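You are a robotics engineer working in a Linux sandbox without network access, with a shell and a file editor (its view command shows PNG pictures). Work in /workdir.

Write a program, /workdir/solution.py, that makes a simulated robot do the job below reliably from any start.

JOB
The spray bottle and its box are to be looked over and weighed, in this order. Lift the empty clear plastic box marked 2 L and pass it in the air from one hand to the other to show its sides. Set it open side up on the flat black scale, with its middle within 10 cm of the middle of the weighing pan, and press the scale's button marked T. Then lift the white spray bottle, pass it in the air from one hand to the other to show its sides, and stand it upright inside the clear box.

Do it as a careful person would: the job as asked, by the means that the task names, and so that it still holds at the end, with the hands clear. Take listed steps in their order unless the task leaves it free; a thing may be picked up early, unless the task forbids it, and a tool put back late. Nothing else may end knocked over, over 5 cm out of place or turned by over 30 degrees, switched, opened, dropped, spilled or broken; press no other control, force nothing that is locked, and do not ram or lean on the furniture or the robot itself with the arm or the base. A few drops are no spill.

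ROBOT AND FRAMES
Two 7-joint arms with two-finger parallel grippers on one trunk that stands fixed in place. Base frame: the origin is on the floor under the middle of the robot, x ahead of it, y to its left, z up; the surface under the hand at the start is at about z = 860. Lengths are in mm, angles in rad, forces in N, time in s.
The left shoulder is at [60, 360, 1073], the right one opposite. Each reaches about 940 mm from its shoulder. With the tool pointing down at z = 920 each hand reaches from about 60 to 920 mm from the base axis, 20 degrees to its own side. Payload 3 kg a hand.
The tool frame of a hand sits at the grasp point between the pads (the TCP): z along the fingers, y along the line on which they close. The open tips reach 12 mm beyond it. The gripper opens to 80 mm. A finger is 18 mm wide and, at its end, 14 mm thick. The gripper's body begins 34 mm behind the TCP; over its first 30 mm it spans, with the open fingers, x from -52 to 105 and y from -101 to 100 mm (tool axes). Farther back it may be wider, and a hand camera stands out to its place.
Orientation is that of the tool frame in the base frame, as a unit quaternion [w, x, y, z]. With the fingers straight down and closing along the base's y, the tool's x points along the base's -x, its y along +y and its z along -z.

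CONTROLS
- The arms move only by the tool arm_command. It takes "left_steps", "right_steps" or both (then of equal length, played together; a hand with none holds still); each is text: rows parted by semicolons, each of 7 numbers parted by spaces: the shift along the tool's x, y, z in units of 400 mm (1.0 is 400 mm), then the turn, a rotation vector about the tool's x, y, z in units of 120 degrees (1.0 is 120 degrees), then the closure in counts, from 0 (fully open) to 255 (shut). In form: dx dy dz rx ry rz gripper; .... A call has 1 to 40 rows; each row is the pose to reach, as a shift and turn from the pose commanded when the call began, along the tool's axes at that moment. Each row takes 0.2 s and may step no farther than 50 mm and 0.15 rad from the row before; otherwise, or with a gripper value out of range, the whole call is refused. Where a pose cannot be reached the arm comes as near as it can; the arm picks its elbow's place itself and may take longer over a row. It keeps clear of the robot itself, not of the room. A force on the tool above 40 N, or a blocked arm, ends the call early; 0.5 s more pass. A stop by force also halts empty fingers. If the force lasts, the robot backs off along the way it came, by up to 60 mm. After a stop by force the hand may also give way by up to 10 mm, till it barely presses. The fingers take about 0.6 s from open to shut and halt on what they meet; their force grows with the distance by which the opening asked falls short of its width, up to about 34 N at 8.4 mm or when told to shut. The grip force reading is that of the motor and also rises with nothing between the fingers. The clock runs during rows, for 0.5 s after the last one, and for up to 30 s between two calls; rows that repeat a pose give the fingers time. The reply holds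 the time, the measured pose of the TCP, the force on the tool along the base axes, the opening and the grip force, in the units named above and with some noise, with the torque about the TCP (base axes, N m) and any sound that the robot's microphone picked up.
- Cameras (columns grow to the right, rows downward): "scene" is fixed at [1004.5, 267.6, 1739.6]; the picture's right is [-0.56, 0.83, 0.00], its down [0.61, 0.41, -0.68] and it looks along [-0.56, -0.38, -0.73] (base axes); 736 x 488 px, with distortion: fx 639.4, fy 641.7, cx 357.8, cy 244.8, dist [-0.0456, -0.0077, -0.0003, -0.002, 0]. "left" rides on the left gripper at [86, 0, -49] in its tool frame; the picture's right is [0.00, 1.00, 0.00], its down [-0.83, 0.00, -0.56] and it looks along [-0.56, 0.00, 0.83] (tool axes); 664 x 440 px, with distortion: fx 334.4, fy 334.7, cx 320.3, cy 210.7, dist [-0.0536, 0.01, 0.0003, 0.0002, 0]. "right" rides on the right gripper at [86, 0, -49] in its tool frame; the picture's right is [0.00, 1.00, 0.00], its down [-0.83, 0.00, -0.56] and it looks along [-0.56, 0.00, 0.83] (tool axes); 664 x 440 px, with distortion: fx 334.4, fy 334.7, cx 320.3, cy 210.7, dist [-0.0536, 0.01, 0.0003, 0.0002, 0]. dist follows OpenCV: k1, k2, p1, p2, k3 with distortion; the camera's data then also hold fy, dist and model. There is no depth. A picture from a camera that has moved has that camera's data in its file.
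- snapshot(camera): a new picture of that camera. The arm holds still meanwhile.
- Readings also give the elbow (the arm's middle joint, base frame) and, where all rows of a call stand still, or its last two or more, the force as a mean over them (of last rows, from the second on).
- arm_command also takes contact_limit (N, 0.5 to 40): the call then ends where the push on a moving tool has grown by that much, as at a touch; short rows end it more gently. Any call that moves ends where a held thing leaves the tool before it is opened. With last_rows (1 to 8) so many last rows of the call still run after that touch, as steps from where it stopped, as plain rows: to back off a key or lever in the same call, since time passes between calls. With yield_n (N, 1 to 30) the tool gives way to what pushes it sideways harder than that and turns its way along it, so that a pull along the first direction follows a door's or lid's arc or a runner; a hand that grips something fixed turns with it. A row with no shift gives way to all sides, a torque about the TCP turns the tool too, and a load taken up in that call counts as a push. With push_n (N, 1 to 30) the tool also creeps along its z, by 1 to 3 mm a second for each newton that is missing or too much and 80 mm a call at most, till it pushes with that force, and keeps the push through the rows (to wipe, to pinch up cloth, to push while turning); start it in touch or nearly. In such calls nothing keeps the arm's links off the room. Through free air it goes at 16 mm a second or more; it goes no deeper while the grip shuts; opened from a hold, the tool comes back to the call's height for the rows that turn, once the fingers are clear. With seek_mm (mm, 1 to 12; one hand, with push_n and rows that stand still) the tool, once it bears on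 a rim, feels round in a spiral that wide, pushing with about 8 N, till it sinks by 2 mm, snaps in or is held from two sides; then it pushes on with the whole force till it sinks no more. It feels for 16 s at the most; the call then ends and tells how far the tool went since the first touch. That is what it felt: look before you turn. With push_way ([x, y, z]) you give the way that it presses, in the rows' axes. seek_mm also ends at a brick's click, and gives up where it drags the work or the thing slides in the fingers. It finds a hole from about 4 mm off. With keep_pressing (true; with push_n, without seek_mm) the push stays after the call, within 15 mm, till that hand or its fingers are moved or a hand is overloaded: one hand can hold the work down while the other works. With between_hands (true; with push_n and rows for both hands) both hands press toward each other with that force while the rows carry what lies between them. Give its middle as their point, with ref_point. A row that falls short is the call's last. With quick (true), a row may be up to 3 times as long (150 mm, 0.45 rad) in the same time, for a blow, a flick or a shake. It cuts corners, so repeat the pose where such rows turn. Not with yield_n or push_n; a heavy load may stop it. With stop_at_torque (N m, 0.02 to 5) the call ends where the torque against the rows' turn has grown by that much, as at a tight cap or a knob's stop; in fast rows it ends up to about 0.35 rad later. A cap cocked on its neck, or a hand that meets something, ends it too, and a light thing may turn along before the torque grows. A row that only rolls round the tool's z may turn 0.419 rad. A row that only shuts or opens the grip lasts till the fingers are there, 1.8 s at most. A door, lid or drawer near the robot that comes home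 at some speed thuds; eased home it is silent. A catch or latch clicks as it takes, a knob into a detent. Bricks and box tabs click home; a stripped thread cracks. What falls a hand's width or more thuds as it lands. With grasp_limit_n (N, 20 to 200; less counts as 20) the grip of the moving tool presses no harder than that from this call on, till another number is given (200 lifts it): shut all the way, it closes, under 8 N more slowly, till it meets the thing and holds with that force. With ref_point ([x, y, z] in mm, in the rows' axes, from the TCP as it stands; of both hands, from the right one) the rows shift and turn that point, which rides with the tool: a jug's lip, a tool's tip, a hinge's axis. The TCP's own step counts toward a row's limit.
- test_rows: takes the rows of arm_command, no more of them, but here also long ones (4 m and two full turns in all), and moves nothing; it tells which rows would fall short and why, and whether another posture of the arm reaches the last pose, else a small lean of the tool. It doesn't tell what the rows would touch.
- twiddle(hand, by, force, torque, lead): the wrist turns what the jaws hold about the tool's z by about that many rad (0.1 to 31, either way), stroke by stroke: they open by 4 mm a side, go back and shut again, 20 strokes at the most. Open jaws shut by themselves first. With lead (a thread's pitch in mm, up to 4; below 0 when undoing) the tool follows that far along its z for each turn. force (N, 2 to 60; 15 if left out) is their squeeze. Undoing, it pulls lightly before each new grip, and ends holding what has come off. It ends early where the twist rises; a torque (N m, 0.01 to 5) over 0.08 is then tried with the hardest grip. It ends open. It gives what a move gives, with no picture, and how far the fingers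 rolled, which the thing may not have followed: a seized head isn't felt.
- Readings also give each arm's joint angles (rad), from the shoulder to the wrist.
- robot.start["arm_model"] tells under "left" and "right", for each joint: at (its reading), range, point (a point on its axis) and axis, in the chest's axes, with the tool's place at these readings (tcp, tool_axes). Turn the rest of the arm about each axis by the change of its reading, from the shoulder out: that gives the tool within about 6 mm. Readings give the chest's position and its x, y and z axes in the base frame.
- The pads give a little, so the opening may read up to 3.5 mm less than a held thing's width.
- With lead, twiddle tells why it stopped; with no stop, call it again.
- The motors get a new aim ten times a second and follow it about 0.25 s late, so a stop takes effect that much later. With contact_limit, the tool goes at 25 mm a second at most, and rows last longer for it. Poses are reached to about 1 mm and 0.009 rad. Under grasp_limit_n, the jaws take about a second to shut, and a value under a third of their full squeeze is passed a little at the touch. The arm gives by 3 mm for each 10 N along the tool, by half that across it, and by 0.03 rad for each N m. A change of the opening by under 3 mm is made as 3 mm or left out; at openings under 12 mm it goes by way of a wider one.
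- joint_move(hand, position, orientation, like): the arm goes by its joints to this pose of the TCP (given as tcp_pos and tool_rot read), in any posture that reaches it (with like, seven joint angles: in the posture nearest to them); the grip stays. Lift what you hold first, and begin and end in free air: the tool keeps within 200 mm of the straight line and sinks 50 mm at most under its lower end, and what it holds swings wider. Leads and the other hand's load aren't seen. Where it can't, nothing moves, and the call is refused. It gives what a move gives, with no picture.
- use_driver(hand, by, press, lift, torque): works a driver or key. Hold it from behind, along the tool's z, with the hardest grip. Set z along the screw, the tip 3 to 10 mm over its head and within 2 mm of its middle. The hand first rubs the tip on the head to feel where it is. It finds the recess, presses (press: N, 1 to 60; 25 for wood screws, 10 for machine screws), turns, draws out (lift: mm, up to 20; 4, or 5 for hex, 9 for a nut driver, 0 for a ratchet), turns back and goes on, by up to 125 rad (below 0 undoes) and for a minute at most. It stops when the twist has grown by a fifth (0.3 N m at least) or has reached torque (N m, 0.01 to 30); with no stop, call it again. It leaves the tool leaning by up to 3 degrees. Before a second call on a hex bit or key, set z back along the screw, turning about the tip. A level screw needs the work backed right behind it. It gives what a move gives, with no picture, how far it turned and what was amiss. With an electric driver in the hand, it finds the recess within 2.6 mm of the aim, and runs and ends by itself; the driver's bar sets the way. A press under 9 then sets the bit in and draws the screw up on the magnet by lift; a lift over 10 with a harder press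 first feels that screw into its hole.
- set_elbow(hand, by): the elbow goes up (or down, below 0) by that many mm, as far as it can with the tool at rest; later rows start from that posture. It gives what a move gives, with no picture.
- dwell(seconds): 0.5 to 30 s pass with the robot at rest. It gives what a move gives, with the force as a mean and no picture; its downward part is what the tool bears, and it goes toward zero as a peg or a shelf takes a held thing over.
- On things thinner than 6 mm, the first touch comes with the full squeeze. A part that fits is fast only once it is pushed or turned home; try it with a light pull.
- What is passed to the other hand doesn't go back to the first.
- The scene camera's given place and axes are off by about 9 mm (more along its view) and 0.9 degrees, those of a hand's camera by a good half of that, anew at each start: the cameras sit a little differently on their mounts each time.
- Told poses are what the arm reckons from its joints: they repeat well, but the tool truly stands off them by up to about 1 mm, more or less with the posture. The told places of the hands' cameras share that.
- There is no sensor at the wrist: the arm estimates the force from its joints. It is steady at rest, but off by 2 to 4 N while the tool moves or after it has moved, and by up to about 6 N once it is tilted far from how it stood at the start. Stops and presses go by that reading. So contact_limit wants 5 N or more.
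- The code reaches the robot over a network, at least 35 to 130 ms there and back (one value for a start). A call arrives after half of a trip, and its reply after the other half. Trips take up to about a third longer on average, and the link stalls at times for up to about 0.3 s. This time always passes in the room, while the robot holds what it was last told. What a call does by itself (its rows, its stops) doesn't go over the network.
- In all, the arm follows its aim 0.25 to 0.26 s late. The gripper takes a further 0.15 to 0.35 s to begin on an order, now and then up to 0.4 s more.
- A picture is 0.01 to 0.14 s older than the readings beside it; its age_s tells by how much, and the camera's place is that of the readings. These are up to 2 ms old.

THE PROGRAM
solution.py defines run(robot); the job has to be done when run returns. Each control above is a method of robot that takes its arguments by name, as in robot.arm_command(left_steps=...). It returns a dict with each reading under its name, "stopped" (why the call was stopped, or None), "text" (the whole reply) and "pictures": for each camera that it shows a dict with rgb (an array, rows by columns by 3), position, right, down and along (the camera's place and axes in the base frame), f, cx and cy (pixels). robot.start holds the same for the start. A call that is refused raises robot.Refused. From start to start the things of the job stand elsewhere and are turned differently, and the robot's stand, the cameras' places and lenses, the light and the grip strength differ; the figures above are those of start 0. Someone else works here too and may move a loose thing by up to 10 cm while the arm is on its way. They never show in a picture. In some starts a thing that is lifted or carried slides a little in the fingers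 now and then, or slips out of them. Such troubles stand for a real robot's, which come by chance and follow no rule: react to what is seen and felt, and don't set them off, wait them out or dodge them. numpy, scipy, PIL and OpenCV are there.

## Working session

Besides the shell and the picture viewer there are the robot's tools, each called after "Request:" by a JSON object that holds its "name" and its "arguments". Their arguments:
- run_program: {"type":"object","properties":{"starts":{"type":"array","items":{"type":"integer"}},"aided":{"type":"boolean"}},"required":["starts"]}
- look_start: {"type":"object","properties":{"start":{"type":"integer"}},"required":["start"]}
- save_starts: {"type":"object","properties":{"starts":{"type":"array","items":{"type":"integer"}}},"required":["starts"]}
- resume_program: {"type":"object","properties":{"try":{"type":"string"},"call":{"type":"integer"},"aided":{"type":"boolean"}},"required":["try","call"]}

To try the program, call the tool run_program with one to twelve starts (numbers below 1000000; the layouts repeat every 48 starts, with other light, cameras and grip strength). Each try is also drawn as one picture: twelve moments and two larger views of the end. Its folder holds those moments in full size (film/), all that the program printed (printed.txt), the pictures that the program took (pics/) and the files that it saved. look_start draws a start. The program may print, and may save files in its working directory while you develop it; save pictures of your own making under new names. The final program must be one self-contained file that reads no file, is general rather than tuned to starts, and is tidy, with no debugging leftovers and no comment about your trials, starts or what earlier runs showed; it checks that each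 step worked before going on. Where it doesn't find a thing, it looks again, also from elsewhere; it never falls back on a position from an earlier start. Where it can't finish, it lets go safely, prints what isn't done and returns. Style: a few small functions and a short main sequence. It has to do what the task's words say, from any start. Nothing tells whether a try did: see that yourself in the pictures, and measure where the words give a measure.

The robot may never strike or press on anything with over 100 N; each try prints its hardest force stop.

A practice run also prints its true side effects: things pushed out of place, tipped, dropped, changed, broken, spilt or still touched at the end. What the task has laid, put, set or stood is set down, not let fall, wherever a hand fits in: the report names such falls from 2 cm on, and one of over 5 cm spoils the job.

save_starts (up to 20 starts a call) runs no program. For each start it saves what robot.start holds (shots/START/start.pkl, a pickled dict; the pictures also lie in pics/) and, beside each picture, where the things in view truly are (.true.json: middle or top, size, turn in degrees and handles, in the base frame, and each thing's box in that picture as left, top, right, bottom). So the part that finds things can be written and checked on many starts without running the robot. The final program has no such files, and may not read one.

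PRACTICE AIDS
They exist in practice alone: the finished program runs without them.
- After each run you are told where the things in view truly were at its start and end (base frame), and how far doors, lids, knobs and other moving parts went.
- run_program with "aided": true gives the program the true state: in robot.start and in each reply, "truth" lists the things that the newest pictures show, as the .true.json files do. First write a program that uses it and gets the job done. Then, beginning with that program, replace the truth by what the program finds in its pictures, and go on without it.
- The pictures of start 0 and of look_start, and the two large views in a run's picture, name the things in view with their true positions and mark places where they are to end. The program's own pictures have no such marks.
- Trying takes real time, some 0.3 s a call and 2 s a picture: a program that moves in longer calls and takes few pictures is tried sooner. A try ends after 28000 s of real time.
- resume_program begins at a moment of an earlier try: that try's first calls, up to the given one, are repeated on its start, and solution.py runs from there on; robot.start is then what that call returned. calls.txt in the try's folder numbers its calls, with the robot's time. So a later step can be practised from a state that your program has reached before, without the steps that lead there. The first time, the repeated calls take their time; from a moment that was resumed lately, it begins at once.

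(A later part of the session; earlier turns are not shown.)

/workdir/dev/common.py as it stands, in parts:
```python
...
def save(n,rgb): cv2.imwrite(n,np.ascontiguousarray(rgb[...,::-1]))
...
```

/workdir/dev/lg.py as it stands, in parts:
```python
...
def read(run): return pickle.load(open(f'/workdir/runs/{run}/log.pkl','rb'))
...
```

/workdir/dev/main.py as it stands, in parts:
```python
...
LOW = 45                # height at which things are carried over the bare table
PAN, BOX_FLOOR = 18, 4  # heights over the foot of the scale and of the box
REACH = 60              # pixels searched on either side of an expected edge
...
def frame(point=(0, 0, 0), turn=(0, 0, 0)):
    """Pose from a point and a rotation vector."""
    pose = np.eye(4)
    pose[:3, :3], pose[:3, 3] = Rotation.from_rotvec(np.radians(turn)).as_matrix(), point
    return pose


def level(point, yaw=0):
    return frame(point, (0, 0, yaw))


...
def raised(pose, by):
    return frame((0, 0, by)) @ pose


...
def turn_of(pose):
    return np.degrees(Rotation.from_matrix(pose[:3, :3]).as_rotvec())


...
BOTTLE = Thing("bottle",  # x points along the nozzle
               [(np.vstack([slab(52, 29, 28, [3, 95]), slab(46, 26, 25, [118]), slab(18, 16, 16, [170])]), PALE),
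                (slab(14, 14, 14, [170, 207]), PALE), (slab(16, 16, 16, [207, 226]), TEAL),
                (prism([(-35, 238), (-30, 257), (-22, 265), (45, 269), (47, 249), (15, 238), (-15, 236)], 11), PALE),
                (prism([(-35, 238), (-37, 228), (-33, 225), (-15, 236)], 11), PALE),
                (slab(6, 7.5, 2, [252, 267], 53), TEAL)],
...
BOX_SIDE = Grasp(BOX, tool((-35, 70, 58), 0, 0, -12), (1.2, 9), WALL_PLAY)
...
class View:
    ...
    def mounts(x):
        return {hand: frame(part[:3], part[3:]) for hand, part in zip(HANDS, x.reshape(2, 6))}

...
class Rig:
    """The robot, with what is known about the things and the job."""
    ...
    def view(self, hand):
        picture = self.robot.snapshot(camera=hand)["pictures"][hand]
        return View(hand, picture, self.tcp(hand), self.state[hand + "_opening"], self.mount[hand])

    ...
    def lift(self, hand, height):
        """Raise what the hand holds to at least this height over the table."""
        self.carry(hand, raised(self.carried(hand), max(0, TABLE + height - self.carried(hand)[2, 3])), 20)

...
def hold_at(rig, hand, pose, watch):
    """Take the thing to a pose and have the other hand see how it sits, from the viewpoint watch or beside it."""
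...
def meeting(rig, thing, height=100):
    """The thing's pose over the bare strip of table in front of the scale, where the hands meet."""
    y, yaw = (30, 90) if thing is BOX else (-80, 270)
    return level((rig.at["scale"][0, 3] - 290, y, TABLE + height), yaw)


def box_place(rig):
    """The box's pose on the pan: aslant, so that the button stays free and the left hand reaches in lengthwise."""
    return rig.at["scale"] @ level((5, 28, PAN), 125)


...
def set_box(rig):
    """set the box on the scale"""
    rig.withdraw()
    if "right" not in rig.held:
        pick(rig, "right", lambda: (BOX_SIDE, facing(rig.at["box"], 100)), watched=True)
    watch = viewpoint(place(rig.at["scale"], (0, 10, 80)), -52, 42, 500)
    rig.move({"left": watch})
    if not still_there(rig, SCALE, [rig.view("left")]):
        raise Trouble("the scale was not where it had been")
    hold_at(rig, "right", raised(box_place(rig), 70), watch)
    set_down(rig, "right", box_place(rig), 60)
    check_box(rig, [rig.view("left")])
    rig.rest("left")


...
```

View /workdir/out/a.png

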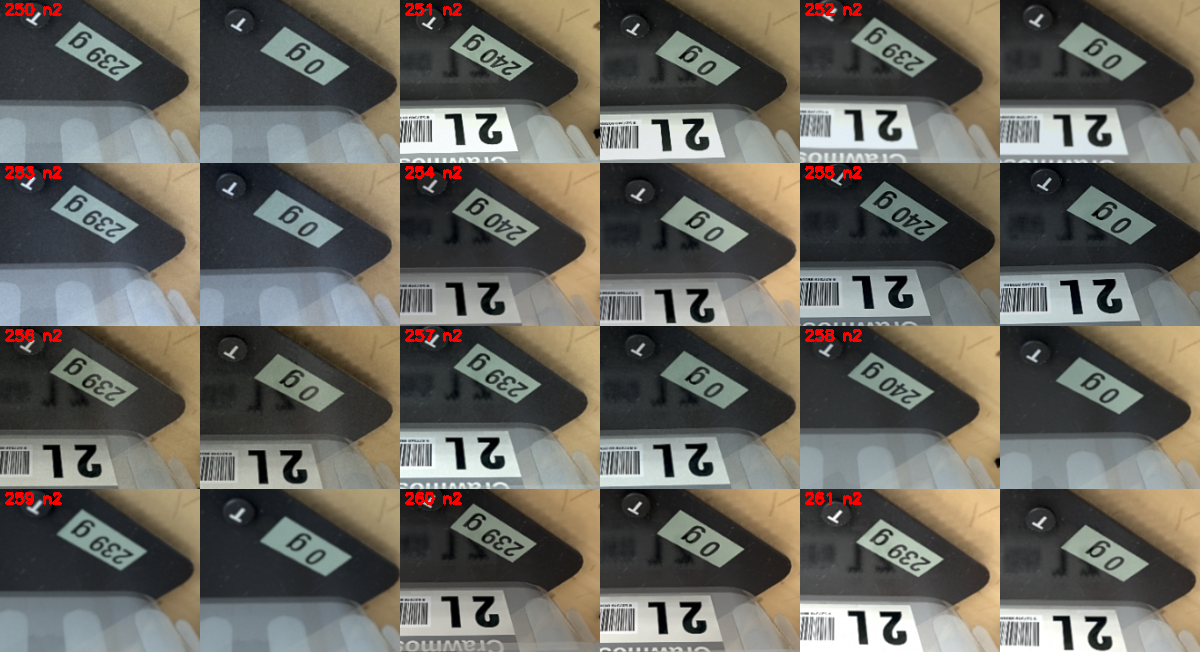

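View /workdir/runs/049_start252/film.png

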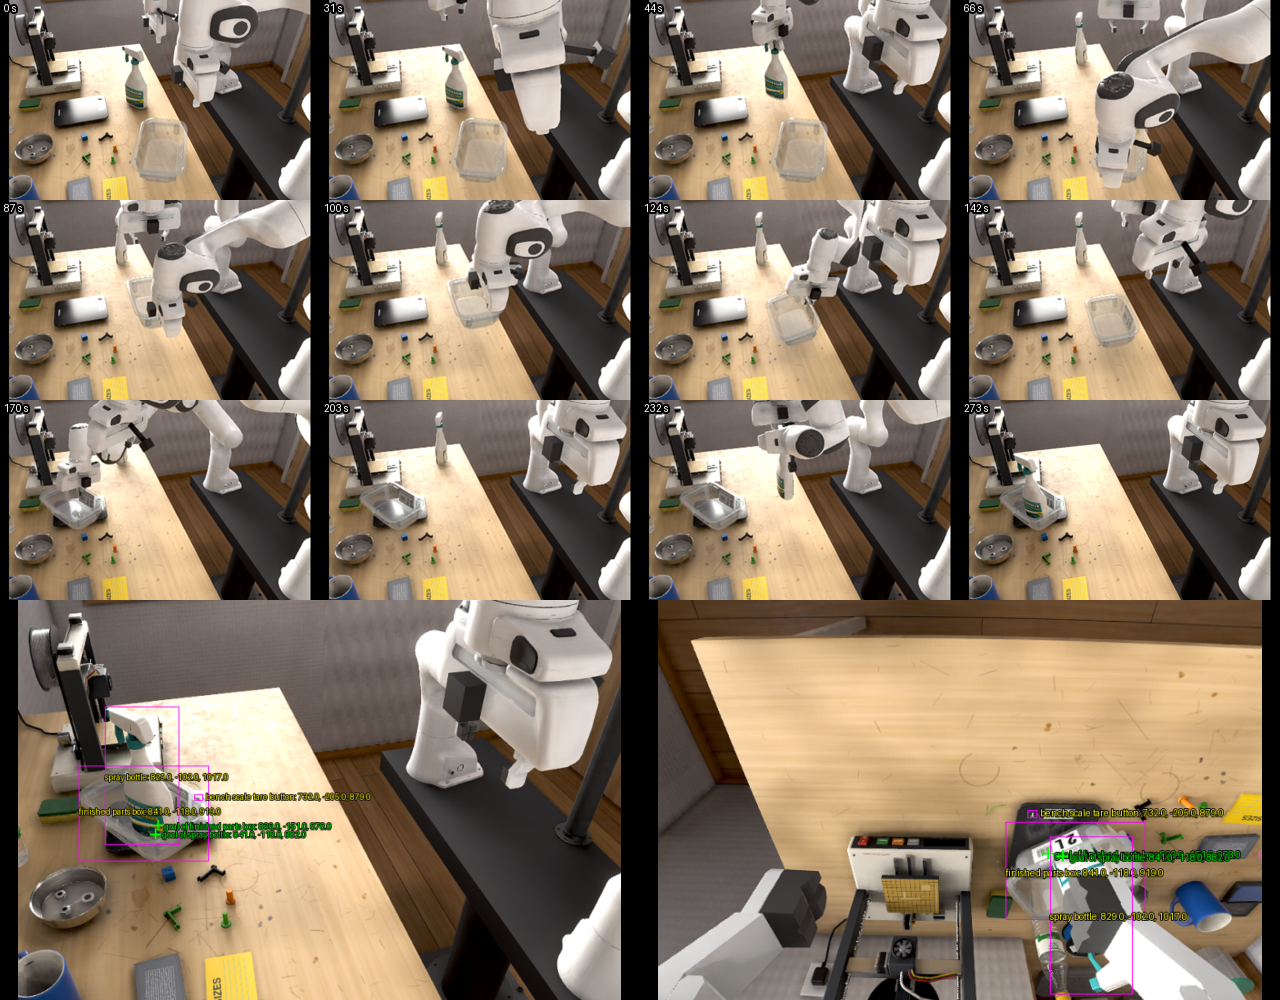

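```bash
cd /workdir && ls runs/049_start252/pics runs/049_start252/film; cat dev/rp.py; cat dev/sheet.py; cat dev/build.py
```

```text
runs/049_start252/film:
00_0s.png
01_31s.png
02_44s.png
03_66s.png
04_87s.png
05_100s.png
06_124s.png
07_142s.png
08_170s.png
09_203s.png
10_232s.png
11_273s.png

runs/049_start252/pics:
000_left.json
000_left.png
000_right.json
000_right.png
000_scene.json
000_scene.png
005_left.json
005_left.png
006_right.json
006_right.png
008_left.json
008_left.png
009_right.json
009_right.png
012_left.json
012_left.png
013_right.json
013_right.png
015_left.json
015_left.png
016_right.json
016_right.png
019_right.json
019_right.png
021_right.json
021_right.png
023_right.json
023_right.png
027_right.json
027_right.png
029_right.json
029_right.png
037_right.json
037_right.png
041_right.json
041_right.png
044_right.json
044_right.png
046_right.json
046_right.png
050_left.json
050_left.png
058_right.json
058_right.png
070_left.json
070_left.png
088_left.json
088_left.png
090_left.json
090_left.png
092_left.json
092_left.png
096_right.json
096_right.png
101_left.json
101_left.png
103_left.json
103_left.png
108_left.json
108_left.png
112_right.json
112_right.png
117_right.json
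117_right.png
121_right.json
121_right.png
124_right.json
124_right.png
126_right.json
126_right.png
129_right.json
129_right.png
131_right.json
131_right.png
137_left.json
137_left.png
149_right.json
149_right.png
151_right.json
151_right.png
153_right.json
153_right.png
160_right.json
160_right.png
"""Rebuild views from the pictures of a clean run."""
import sys, json, glob, os; sys.path.insert(0,'/workdir/dev')
import numpy as np, cv2, main as m
from PIL import Image
from common import sheet, save
from lg import outline
def cam_in_tool():
    j=json.load(open('/workdir/start0/pics/000_left.json'))
    C=np.eye(4); C[:3]=np.column_stack([j[k] for k in ('right','down','along','position')])
    T=m.tool((516.8,142.9,1229.9))
    return np.linalg.inv(T)@C
CT=cam_in_tool()
def load(run,name,mount=None,opening=80):
    j=json.load(open(f'/workdir/runs/{run}/pics/{name}.json')); j['rgb']=np.array(Image.open(f'/workdir/runs/{run}/pics/{name}.png').convert('RGB'))
    C=np.eye(4); C[:3]=np.column_stack([j[k] for k in ('right','down','along','position')])
    hand=name.split('_')[1]
    v=m.View(hand,j,C@np.linalg.inv(CT),opening,np.eye(4) if mount is None else mount[hand]); v.rgb=j['rgb']; v.name=name
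    return v
def names(run):
    return [os.path.basename(f)[:-4] for f in sorted(glob.glob(f'/workdir/runs/{run}/pics/*.png')) if not os.path.basename(f).startswith('000')]
def mounts(run):
    import pickle
    f=f'/workdir/out/mount_{run}.pkl'
    if os.path.exists(f): return pickle.load(open(f,'rb'))
    mt=m.calibrate([load(run,n) for n in names(run)[:8]]); pickle.dump(mt,open(f,'wb')); return mt
"""Contact sheet from a clean run: box pass view, display before/after T, bottle pass view, end view."""
import sys,glob,json,numpy as np,cv2
from PIL import Image
tiles=[]
for d in sorted(glob.glob(f'/workdir/runs/{sys.argv[1]}_*')):
    pics=sorted(glob.glob(d+'/pics/*.png')); info=[]
    for p in pics:
        j=json.load(open(p[:-4]+'.json')); info.append((p,np.array(j['position']),np.array(j['along'])))
    right=[i for i in info if i[0].endswith('right.png')]
    # the display views: right camera low and far out
    disp=[i for i in right if i[1][2]<1090 and i[1][0]>480]
    row=[]
    for i in (disp[0],disp[-1]):
        im=np.array(Image.open(i[0]).convert('RGB'))[120:300,280:500]; row.append(cv2.resize(im,(200,163),interpolation=cv2.INTER_AREA))
    t=np.hstack(row); cv2.putText(t,d.split('start')[1]+' n%d'%len(disp),(4,14),0,0.5,(255,0,0),2); tiles.append(t)
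while len(tiles)%3: tiles.append(tiles[0]*0)
Image.fromarray(np.vstack([np.hstack(tiles[k:k+3]) for k in range(0,len(tiles),3)])).save('/workdir/out/a.png')
import sys
s=open('/workdir/dev/main.py').read()
if len(sys.argv)>1: s+=open('/workdir/dev/wrap.py').read()
open('/workdir/solution.py','w').write(s)
```

```bash
cd /workdir && python3 - <<'E'
from PIL import Image
import numpy as np
d='runs/049_start252/'
fs=['film/05_100s.png','film/06_124s.png','pics/058_right.png','pics/070_left.png']
ims=[Image.open(d+f).convert('RGB').resize((664,440)) for f in fs]
a=np.vstack([np.hstack([np.array(i) for i in ims[:2]]),np.hstack([np.array(i) for i in ims[2:]])])
Image.fromarray(a).save('out/b.png')
E
cat dev/wrap.py; cat dev/probe_box.py; cat dev/lg.py | head -60
```

```text
# ======== dev wrapper (not part of the final program)
import pickle as _pk, time as _tm
_LOG=[]; _TR={}; _ST={'step':''}
_NAMES={'box':'finished parts box','bottle':'spray bottle','scale':'bench scale pan'}
def _f(T): return '(%.0f %.0f %.0f y%.0f t%.1f)'%(*T[:3,3],heading(T[:,0]),np.degrees(np.arccos(min(1,abs(T[2,2])))))
def _true(name):
    t=_TR.get(_NAMES[name])
    if not t: return ''
    if name=='scale': return 'true %s'%t['top']
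    return 'true %s y%s t%s'%(t['centre'],t['yaw'],t['tilt'])
def _centre(name,T): return place(T,{'box':(0,0,41),'bottle':(3.5,0,135),'scale':(0,0,18)}[name])
_send0,_fit0,_cal0,_run0,_det0=Rig.send,fit,calibrate,run,detect
def _send(s,paths,**o):
    try: return _send0(s,paths,**o)
    finally:
        st=s.state
        for h,p in paths.items():
            d=inv(p[-1])@s.tcp(h)
            print(' ',h[0],st['t'],np.round(st[h+'_tcp_pos']).astype(int),'e%.0f/%.1f'%(norm(d[:3,3]),norm(turn_of(d))),'Fz',st[h+'_contact_force'][2],'op',st[h+'_opening'],'q',' '.join('%.1f'%q for q in st[h+'_joint angles']),o.get('contact_limit',''),(st['stopped'] or '').replace('the force on the tool changed by as much as was asked','TOUCH').split('; the commanded')[0])
        if 'heard' in st['text']: print('  HEARD',st['text'].split('heard')[-1][:80])
Rig.send=_send
def _view(s,hand):
    r=s.robot.snapshot(camera=hand); pic=r['pictures'][hand]
    _TR.clear(); _TR.update({t['name']:t for t in r.get('truth',[])})
    v=View(hand,pic,s.tcp(hand),s.state[hand+'_opening'],s.mount[hand]); v.n=len(_LOG)
    _LOG.append(dict(hand=hand,pic=pic,tcp=s.tcp(hand),opening=s.state[hand+'_opening'],mount=s.mount[hand],truth=dict(_TR),step=_ST['step'],fits=[]))
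    return v
Rig.view=_view
def fit(views,thing,pose,*a,**k):
    T,q,n=_fit0(views,thing,pose,*a,**k)
    for v in views: _LOG[v.n]['fits'].append((thing.name,pose,T,q,n,a))
    if not _ST.get('quiet'):
        t=_TR.get(_NAMES[thing.name]); e=''
        if t: e='ERR %s'%np.round(_centre(thing.name,T)-t.get('centre',t.get('top')),1)
        print('FIT v%d'%views[-1].n,thing.name,_f(pose),'->',_f(T),'q%.2f/%.2f'%(q,n),_true(thing.name),e)
    return T,q,n
def detect(views,thing,heights):
    if not views: return None
    _ST['quiet']=1; T=_det0(views,thing,heights); _ST['quiet']=0
    print('DETECT v%d'%views[-1].n,thing.name,None if T is None else _f(T),['%.2f/%.2f'%f[3:5] for f in _LOG[views[-1].n]['fits'] if f[0]==thing.name],_true(thing.name))
    return T
def calibrate(views):
    m=_cal0(views); print('CAL',[np.round(np.r_[m[h][:3,3],turn_of(m[h])],1).tolist() for h in HANDS])
    for v in views: _LOG[v.n]['mount']=m[v.hand]
    return m
def _named(f):
    def g(rig): _ST['step']=f.__name__; print('STEP',f.__name__); return f(rig)
    g.__doc__=f.__doc__; return g
JOB=tuple(_named(f) for f in JOB); survey,clear_way,pass_box,set_box,press_tare,pass_bottle,stand_bottle,check_end=JOB
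def run(robot):
    try: _run0(robot)
    finally: _pk.dump(_LOG,open('log.pkl','wb')); print(' '*3000)
_hm0=head_moved
def head_moved(before,after,bottle):
    r=_hm0(before,after,bottle); c=(after.log-before.log)[after.clear<before.clear]; t=_TR.get('spray bottle')
    print('HEAD %.2f'%np.mean(abs(c-np.median(c,0)).max(1)>0.25),r,len(c),'slide %.0f'%(bottle[2,3]+135-t['centre'][2]) if t else '')
    return r

# ======== dev probe: repeat the box's pick and carry, from 036_start226 call 29
_init0=Rig.__init__
def _init(s,robot):
    _init0(s,robot)
    s.mount={'left':frame((2.15,3.03,8.36),(-0.18,0.22,-0.05)),'right':frame((0.18,2.33,4.36),(0.31,0.09,-0.06))}
    s.at={'scale':level((783,-150,860),0),'box':level((472,138,860),117),'bottle':level((523,-550,860),250)}
    s.aside={'right':level((523,-550,860),250),'left':frame((0,300,0))@meeting(s,BOTTLE,0)}
Rig.__init__=_init
_lo0=lift_off
def _rep(tag,rig,hand):
    t=_TR.get(_NAMES[rig.held[hand].thing.name]) or {}
    d=inv(rig.held[hand].pose)@rig.hold[hand]
    print(tag,'op %.1f'%rig.state[hand+'_opening'],'seen %.0f/%.1f'%(norm(d[:3,3]),norm(turn_of(d))),'true',t.get('centre'),t.get('tilt'))
def lift_off(rig,hand,watcher):
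    try: return _lo0(rig,hand,watcher)
    finally:
        if hand in rig.held: _rep('LIFT',rig,hand)
def run(robot):
    rig=Rig(robot)
    try:
        for n in range(16):
            try:
                print('CYCLE',n)
                recover(rig)
                pick(rig,'left',lambda:(BOX_END,facing(rig.at['box'],70)),watched=True)
                pose=meeting(rig,BOX); rig.lift('left',100)
                hold_at(rig,'left',pose,viewpoint(place(pose,(-10,0,82)),90,62,270)); _rep('MEET',rig,'left')
                rig.rest('right'); rig.hold['left']=BOX_END.pose
                put_down(rig,'left',level((450,200,860),60+n*4))
            except Trouble as why:
                print('Trouble',why)
                if 'standing' in str(why): break
    finally: _pk.dump(_LOG,open('log.pkl','wb')); print(' '*3000)
import sys; sys.path.insert(0,'/workdir/dev')
import pickle, numpy as np, cv2, main as m
from common import sheet, save
TH={'box':m.BOX,'bottle':m.BOTTLE,'scale':m.SCALE}
def read(run): return pickle.load(open(f'/workdir/runs/{run}/log.pkl','rb'))
def view(e): return m.View(e['hand'],e['pic'],e['tcp'],e['opening'],e['mount'])
def true(e,name):
    t=e['truth'].get({'box':'finished parts box','bottle':'spray bottle','scale':'bench scale pan'}[name])
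    if not t: return None
    if name=='scale': return m.level(np.array(t['top'])-[0,0,18],t['yaw']+90)
    if name=='box': return m.level(t['centre'],t['yaw'])@m.frame((0,0,-41))
    return m.level(t['centre'],t['yaw']+180)@m.frame((-3.5,0,-135))
def outline(im,v,thing,T,col,k=1):
    for pts,c in thing.parts:
        uv=(v.project(m.place(T,pts))+.5)*k-.5
        cv2.polylines(im,[cv2.convexHull((uv*16).astype(np.int32))],True,col,1,cv2.LINE_AA,4)
def show(e,n,fits=True):
    v=view(e); im=e['pic']['rgb'].copy()
    if fits:
        for name in {f[0] for f in e['fits']}:
            f=max((f for f in e['fits'] if f[0]==name),key=lambda f:f[3]); outline(im,v,TH[name],f[2],(255,0,0))
    cv2.putText(im,'v%s'%n,(5,28),0,.9,(255,0,255),2); return im
if __name__=='__main__':
    L=read(sys.argv[1]); ns=[int(a) for a in sys.argv[2:]]
    save('/workdir/out/a.png',sheet([show(L[n],n) for n in ns],min(3,len(ns)),.9 if len(ns)>2 else 1.2))
```

View /workdir/out/b.png

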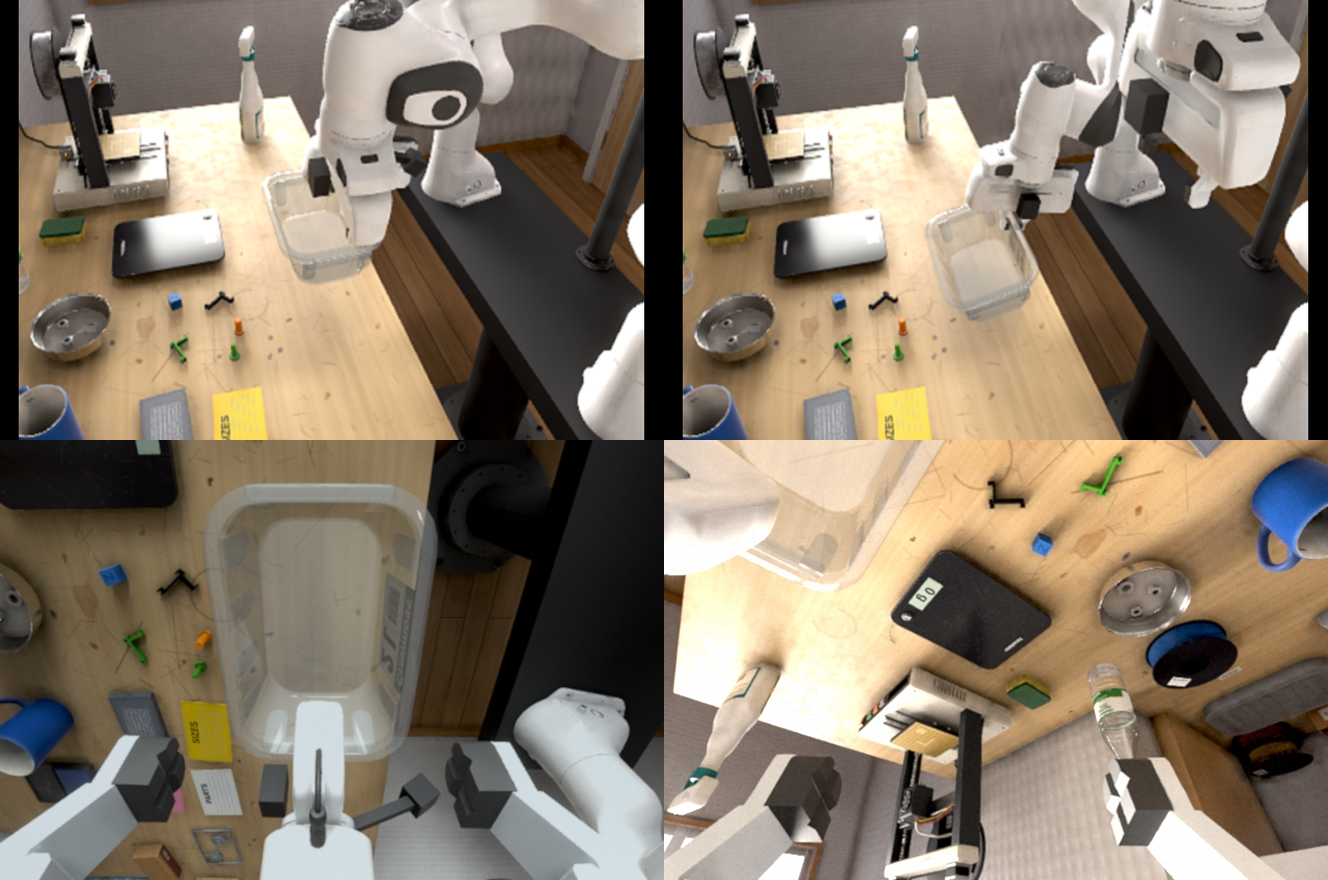

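```bash
cd /workdir && cp solution.py dev/solution_v12_clean.py && python3 - <<'E'
import sys; sys.path.insert(0,'dev')
import rp, main as m, numpy as np
mt=rp.mounts('049_start252')
for h in mt: print(h,np.round(mt[h][:3,3],2).tolist(),np.round(m.turn_of(mt[h]),2).tolist())
E
cat > solution.py <<'E'
def run(robot):
    s=robot.start
    print({k:s[k] for k in s if k.startswith('right_') or k=='left_tcp_pos'})
    for c in ('left','right','scene'):
        r=robot.snapshot(camera=c)
        for t in r.get('truth',[]):
            if 'box' in t['name'] or 'scale' in t['name']: print(c,t)
E
cat dev/probe226.py
```

```text
left [5.04, 1.88, 1.79] [-0.0, -0.43, -0.3]
right [3.03, 7.13, 0.57] [-0.14, -0.47, -0.83]

# ======== dev probe: go on from 036_start226, call 81
_init0=Rig.__init__
def _init(s,robot):
    _init0(s,robot)
    s.mount={'left':frame((2.15,3.03,8.36),(-0.18,0.22,-0.05)),'right':frame((0.18,2.33,4.36),(0.31,0.09,-0.06))}
    s.at={'scale':level((783,-150,860),0),'box':level((787,-116,878),126),'bottle':level((523,-550,860),250)}
    s.aside={'right':level((523,-550,860),250),'left':frame((0,300,0))@meeting(s,BOTTLE,0)}
    s.held['right'],s.hold['right'],s.width['right'],s.closure['right']=HEAD_FRONT,HEAD_FRONT.pose,23.9,255
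    s.done={survey,clear_way,pass_box,set_box,press_tare}
Rig.__init__=_init
_pb0=pass_bottle
def pass_bottle(rig):
    """pass the bottle from the right hand to the left"""
    if _ST.get('begun'): return _pb0(rig)
    _ST['begun']=1; pose=meeting(rig,BOTTLE)
    hand_over(rig,'right',HEAD_BACK,pose,viewpoint(place(pose,(0,0,160)),-45,30,370))
JOB=JOB[:5]+(pass_bottle,)+JOB[6:]
_chk0=check_hold
def check_hold(rig,hand,views):
    try: return _chk0(rig,hand,views)
    finally:
        d=inv(rig.held[hand].pose)@rig.hold[hand]; print('HOLD',np.round(rig.hold[hand][:3,3],1),'off %.1f mm'%norm(d[:3,3]),np.round(turn_of(d),1))
```

Request:
{"name": "resume_program", "arguments": {"try": "049_start252", "call": 57, "aided": true}}

```text
start 252: the program ran to its end; ended at 112 s after 3 calls; force stops 1, the hardest at 53 N; side effects: tray tipped; tray is still touched; tray doesn't lie flat; picture: runs/050_start252/film.png
truly, at the start (base frame, mm): finished parts box middle [554.0, 184.0, 901.0], turned -112.0 degrees; bench scale pan top [833.0, -150.0, 878.0], turned -90.0 degrees; bench scale tare button middle [729.0, -205.0, 879.0], slid to -0.0 (shut 0.0, open 2.0); spray bottle middle [573.0, -151.0, 995.0], turned 130.0 degrees; tray top [554.0, 184.0, 864.0], turned -112.0 degrees; spray bottle trigger middle [596.0, -179.0, 1085.0], turned to -0.0 degrees (shut 0.0, open 20.0); printed peg middle [720.0, 155.0, 875.0], turned -90.0 degrees; thick printed peg middle [705.0, 105.0, 875.0], turned -90.0 degrees; index card middle [730.0, 285.0, 861.0], turned -94.0 degrees; filament scrap middle [733.0, -278.0, 861.0], turned -60.0 degrees; printed hook middle [731.0, 34.0, 864.0], turned -140.0 degrees; index card middle [735.0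, 435.0, 861.0], turned -87.0 degrees; printed hook middle [801.0, 121.0, 864.0], turned -65.0 degrees; bench scale middle [815.0, -150.0, 869.0], turned -90.0 degrees
truly, at the end (base frame, mm): finished parts box middle [693.0, -71.0, 949.0], turned -67.0 degrees; bench scale pan top [836.0, -151.0, 878.0], turned -90.0 degrees; bench scale tare button middle [732.0, -205.0, 879.0], slid to -0.0 (shut 0.0, open 2.0); spray bottle middle [571.0, -556.0, 995.0], turned 70.0 degrees; tray top [669.0, -81.0, 922.0], turned -67.0 degrees; bench scale middle [818.0, -151.0, 869.0], turned -90.0 degrees; printed hook middle [731.0, 34.0, 864.0], turned -140.0 degrees; printed test cube middle [810.0, 15.0, 870.0], turned -75.0 degrees; thick printed peg middle [705.0, 105.0, 875.0], turned -90.0 degrees; printed hook middle [801.0, 121.0, 864.0], turned -65.0 degrees; printed peg middle [720.0, 155.0, 875.0], turned -90.0 degrees; washer middle [955.0, 45.0, 875.0], turned -90.0 degrees; parts dish middle [980.0, 50.0, 881.0], turned -90.0 degrees; printer file button middle [802.0, -444.0, 889.0], slid to -0.0 (shut 0.0, open 2.0); nut middle [1002.0, 30.0, 878.0], turned -50.0 degrees; nut middle [990.0, 70.0, 878.0], turned -80.0 degrees
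truly, parts that move: bench scale tare button slides from 0 (shut) to 2 (open) mm: -0 at the start, -0 to -0 on the way, -0 at the end; spray bottle trigger turns from 0 (shut) to 20 (open) degrees: -0 at the start, -0 to -0 on the way, -0 at the end; printer file button slides from 0 (shut) to 2 (open) mm: -0 at the start, -0 to -0 on the way, -0 at the end; printer power switch turns from -11 (shut) to 11 (open) degrees: -11 at the start, -11 to -11 on the way, -11 at the end; print head slides from 0 (shut) to 100 (open) mm: 90 at the start, 90 to 90 on the way, 90 at the end; print bed slides from -32 (shut) to 32 (open) mm: 0 at the start, 0 to 0 on the way, 0 at the end; printer spool turns from 0 (shut) to 360 (open) degrees: -0 at the start, -0 to -0 on the way, -0 at the end; printer carriage slides from -55 (shut) to 30 (open) mm: 0 at the start, 0 to 0 on the way, 0 at the end
{'left_tcp_pos': [661.4, 78.4, 1246.5], 'right_tcp_pos': [675.5, -114.0, 1026.5], 'right_tool_rot': [-0.082, 0.831, -0.549, 0.044], 'right_contact_force': [-0.7, -1.3, 2.3], 'right_wrist_torque': [0.17, 0.08, -0.01], 'right_opening': 16.8, 'right_grip_force': 27.8, 'right_joint angles': [0.068, 0.311, 0.335, 1.845, -0.108, 0.82, -1.529], 'right_elbow': [229.0, -321.1, 1350.2]}
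left {'name': 'finished parts box', 'centre': [693.0, -71.0, 949.0], 'size': [251.0, 171.0, 82.0], 'yaw': -67.0, 'tilt': 44, 'foot_top_z': [860.0, 1037.0]}
left {'name': 'bench scale pan', 'top': [836.0, -151.0, 878.0], 'size': [146.0, 140.0], 'yaw': -90.0}
left {'name': 'bench scale tare button', 'centre': [732.0, -205.0, 879.0], 'handles': [[732.0, -205.0, 881.0]], 'moves': 'slides', 'axis': [0.0, 0.0, -1.0], 'now': -0.0, 'shut_open': [0.0, 2.0]}
left {'name': 'bench scale', 'centre': [818.0, -151.0, 869.0], 'size': [170.0, 220.0, 18.0], 'yaw': -90.0, 'tilt': 0, 'foot_top_z': [860.0, 878.0]}
right {'name': 'finished parts box', 'centre': [693.0, -71.0, 949.0], 'size': [251.0, 171.0, 82.0], 'yaw': -67.0, 'tilt': 44, 'foot_top_z': [860.0, 1037.0]}
right {'name': 'bench scale pan', 'top': [836.0, -151.0, 878.0], 'size': [146.0, 140.0], 'yaw': -90.0}
right {'name': 'bench scale tare button', 'centre': [732.0, -205.0, 879.0], 'handles': [[732.0, -205.0, 881.0]], 'moves': 'slides', 'axis': [0.0, 0.0, -1.0], 'now': -0.0, 'shut_open': [0.0, 2.0]}
right {'name': 'bench scale', 'centre': [818.0, -151.0, 869.0], 'size': [170.0, 220.0, 18.0], 'yaw': -90.0, 'tilt': 0, 'foot_top_z': [860.0, 878.0]}
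scene {'name': 'finished parts box', 'centre': [693.0, -71.0, 949.0], 'size': [251.0, 171.0, 82.0], 'yaw': -67.0, 'tilt': 44, 'foot_top_z': [860.0, 1037.0]}
scene {'name': 'bench scale pan', 'top': [836.0, -151.0, 878.0], 'size': [146.0, 140.0], 'yaw': -90.0}
scene {'name': 'bench scale tare button', 'centre': [732.0, -205.0, 879.0], 'handles': [[732.0, -205.0, 881.0]], 'moves': 'slides', 'axis': [0.0, 0.0, -1.0], 'now': -0.0, 'shut_open': [0.0, 2.0]}
scene {'name': 'bench scale', 'centre': [818.0, -151.0, 869.0], 'size': [170.0, 220.0, 18.0], 'yaw': -90.0, 'tilt': 0, 'foot_top_z': [860.0, 878.0]}
```

```bash
cd /workdir && python3 - <<'E'
s=open('dev/main.py').read()
old='''    hold_at(rig, "right", raised(box_place(rig), 70), watch)
'''
new='''    rig.lift("right", PAN + SWING)
    hold_at(rig, "right", raised(box_place(rig), SWING), watch)
'''
assert old in s
s=s.replace(old,new)
old='''PAN, BOX_FLOOR = 18, 4 '''
new='''SWING = 135             # room left under the box in case it swings down in the fingers
PAN, BOX_FLOOR = 18, 4 '''
s=s.replace(old,new)
open('dev/main.py','w').write(s)
E
cat > dev/probe252.py <<'E'

# ======== dev probe: go on from 049_start252, call 55
_init0=Rig.__init__
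def _init(s,robot):
    _init0(s,robot)
    s.mount={'left':frame((5.04,1.88,1.79),(0,-0.43,-0.3)),'right':frame((3.03,7.13,0.57),(-0.14,-0.47,-0.83))}
    s.at={'scale':level((833,-150,860),0),'box':level((554,184,860),68),'bottle':level((572,-553,860),250)}
    s.aside={'right':level((573,-550,860),250),'left':frame((0,300,0))@meeting(s,BOTTLE,0)}
    s.held['right'],s.hold['right'],s.width['right'],s.closure['right']=BOX_SIDE,BOX_SIDE.pose,2.9,255
    s.done={survey,clear_way,pass_box,pass_bottle,stand_bottle,check_end}
    s.view('right'); print('BEFORE',s.state['right_opening'],_TR.get('finished parts box'))
Rig.__init__=_init
E
python3 dev/build.py dev && cat dev/probe252.py >> solution.py && diff dev/main.py dev/main_v12.py
```

```text
21d20
< SWING = 135             # room left under the box in case it swings down in the fingers
716,717c715
<     rig.lift("right", PAN + SWING)
<     hold_at(rig, "right", raised(box_place(rig), SWING), watch)
---
>     hold_at(rig, "right", raised(box_place(rig), 70), watch)
```

Request:
{"name": "resume_program", "arguments": {"try": "049_start252", "call": 55, "aided": true}}

```text
start 252: the program ran to its end; ended at 213 s after 48 calls; force stops 0; side effects: none; picture: runs/051_start252/film.png
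truly, at the start (base frame, mm): finished parts box middle [554.0, 184.0, 901.0], turned -112.0 degrees; bench scale pan top [833.0, -150.0, 878.0], turned -90.0 degrees; bench scale tare button middle [729.0, -205.0, 879.0], slid to -0.0 (shut 0.0, open 2.0); spray bottle middle [573.0, -151.0, 995.0], turned 130.0 degrees; tray top [554.0, 184.0, 864.0], turned -112.0 degrees; spray bottle trigger middle [596.0, -179.0, 1085.0], turned to -0.0 degrees (shut 0.0, open 20.0); printed peg middle [720.0, 155.0, 875.0], turned -90.0 degrees; thick printed peg middle [705.0, 105.0, 875.0], turned -90.0 degrees; index card middle [730.0, 285.0, 861.0], turned -94.0 degrees; filament scrap middle [733.0, -278.0, 861.0], turned -60.0 degrees; printed hook middle [731.0, 34.0, 864.0], turned -140.0 degrees; index card middle [735.0, 435.0, 861.0], turned -87.0 degrees; printed hook middle [801.0, 121.0, 864.0], turned -65.0 degrees; bench scale middle [815.0, -150.0, 869.0], turned -90.0 degrees
truly, at the end (base frame, mm): finished parts box middle [836.0, -118.0, 919.0], turned -54.0 degrees; bench scale pan top [833.0, -150.0, 878.0], turned -90.0 degrees; bench scale tare button middle [729.0, -205.0, 879.0], slid to -0.0 (shut 0.0, open 2.0); spray bottle middle [571.0, -556.0, 995.0], turned 70.0 degrees; tray top [836.0, -118.0, 882.0], turned -54.0 degrees; spray bottle trigger middle [558.0, -591.0, 1085.0], turned to -0.0 degrees (shut 0.0, open 20.0)
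truly, parts that move: bench scale tare button slides from 0 (shut) to 2 (open) mm: -0 at the start, -0 to 2 on the way, -0 at the end; spray bottle trigger turns from 0 (shut) to 20 (open) degrees: -0 at the start, -0 to -0 on the way, -0 at the end; printer file button slides from 0 (shut) to 2 (open) mm: -0 at the start, -0 to -0 on the way, -0 at the end; printer power switch turns from -11 (shut) to 11 (open) degrees: -11 at the start, -11 to -11 on the way, -11 at the end; print head slides from 0 (shut) to 100 (open) mm: 90 at the start, 90 to 90 on the way, 90 at the end; print bed slides from -32 (shut) to 32 (open) mm: 0 at the start, 0 to 0 on the way, 0 at the end; printer spool turns from 0 (shut) to 360 (open) degrees: -0 at the start, -0 to -0 on the way, -0 at the end; printer carriage slides from -55 (shut) to 30 (open) mm: 0 at the start, 0 to 0 on the way, 0 at the end
```

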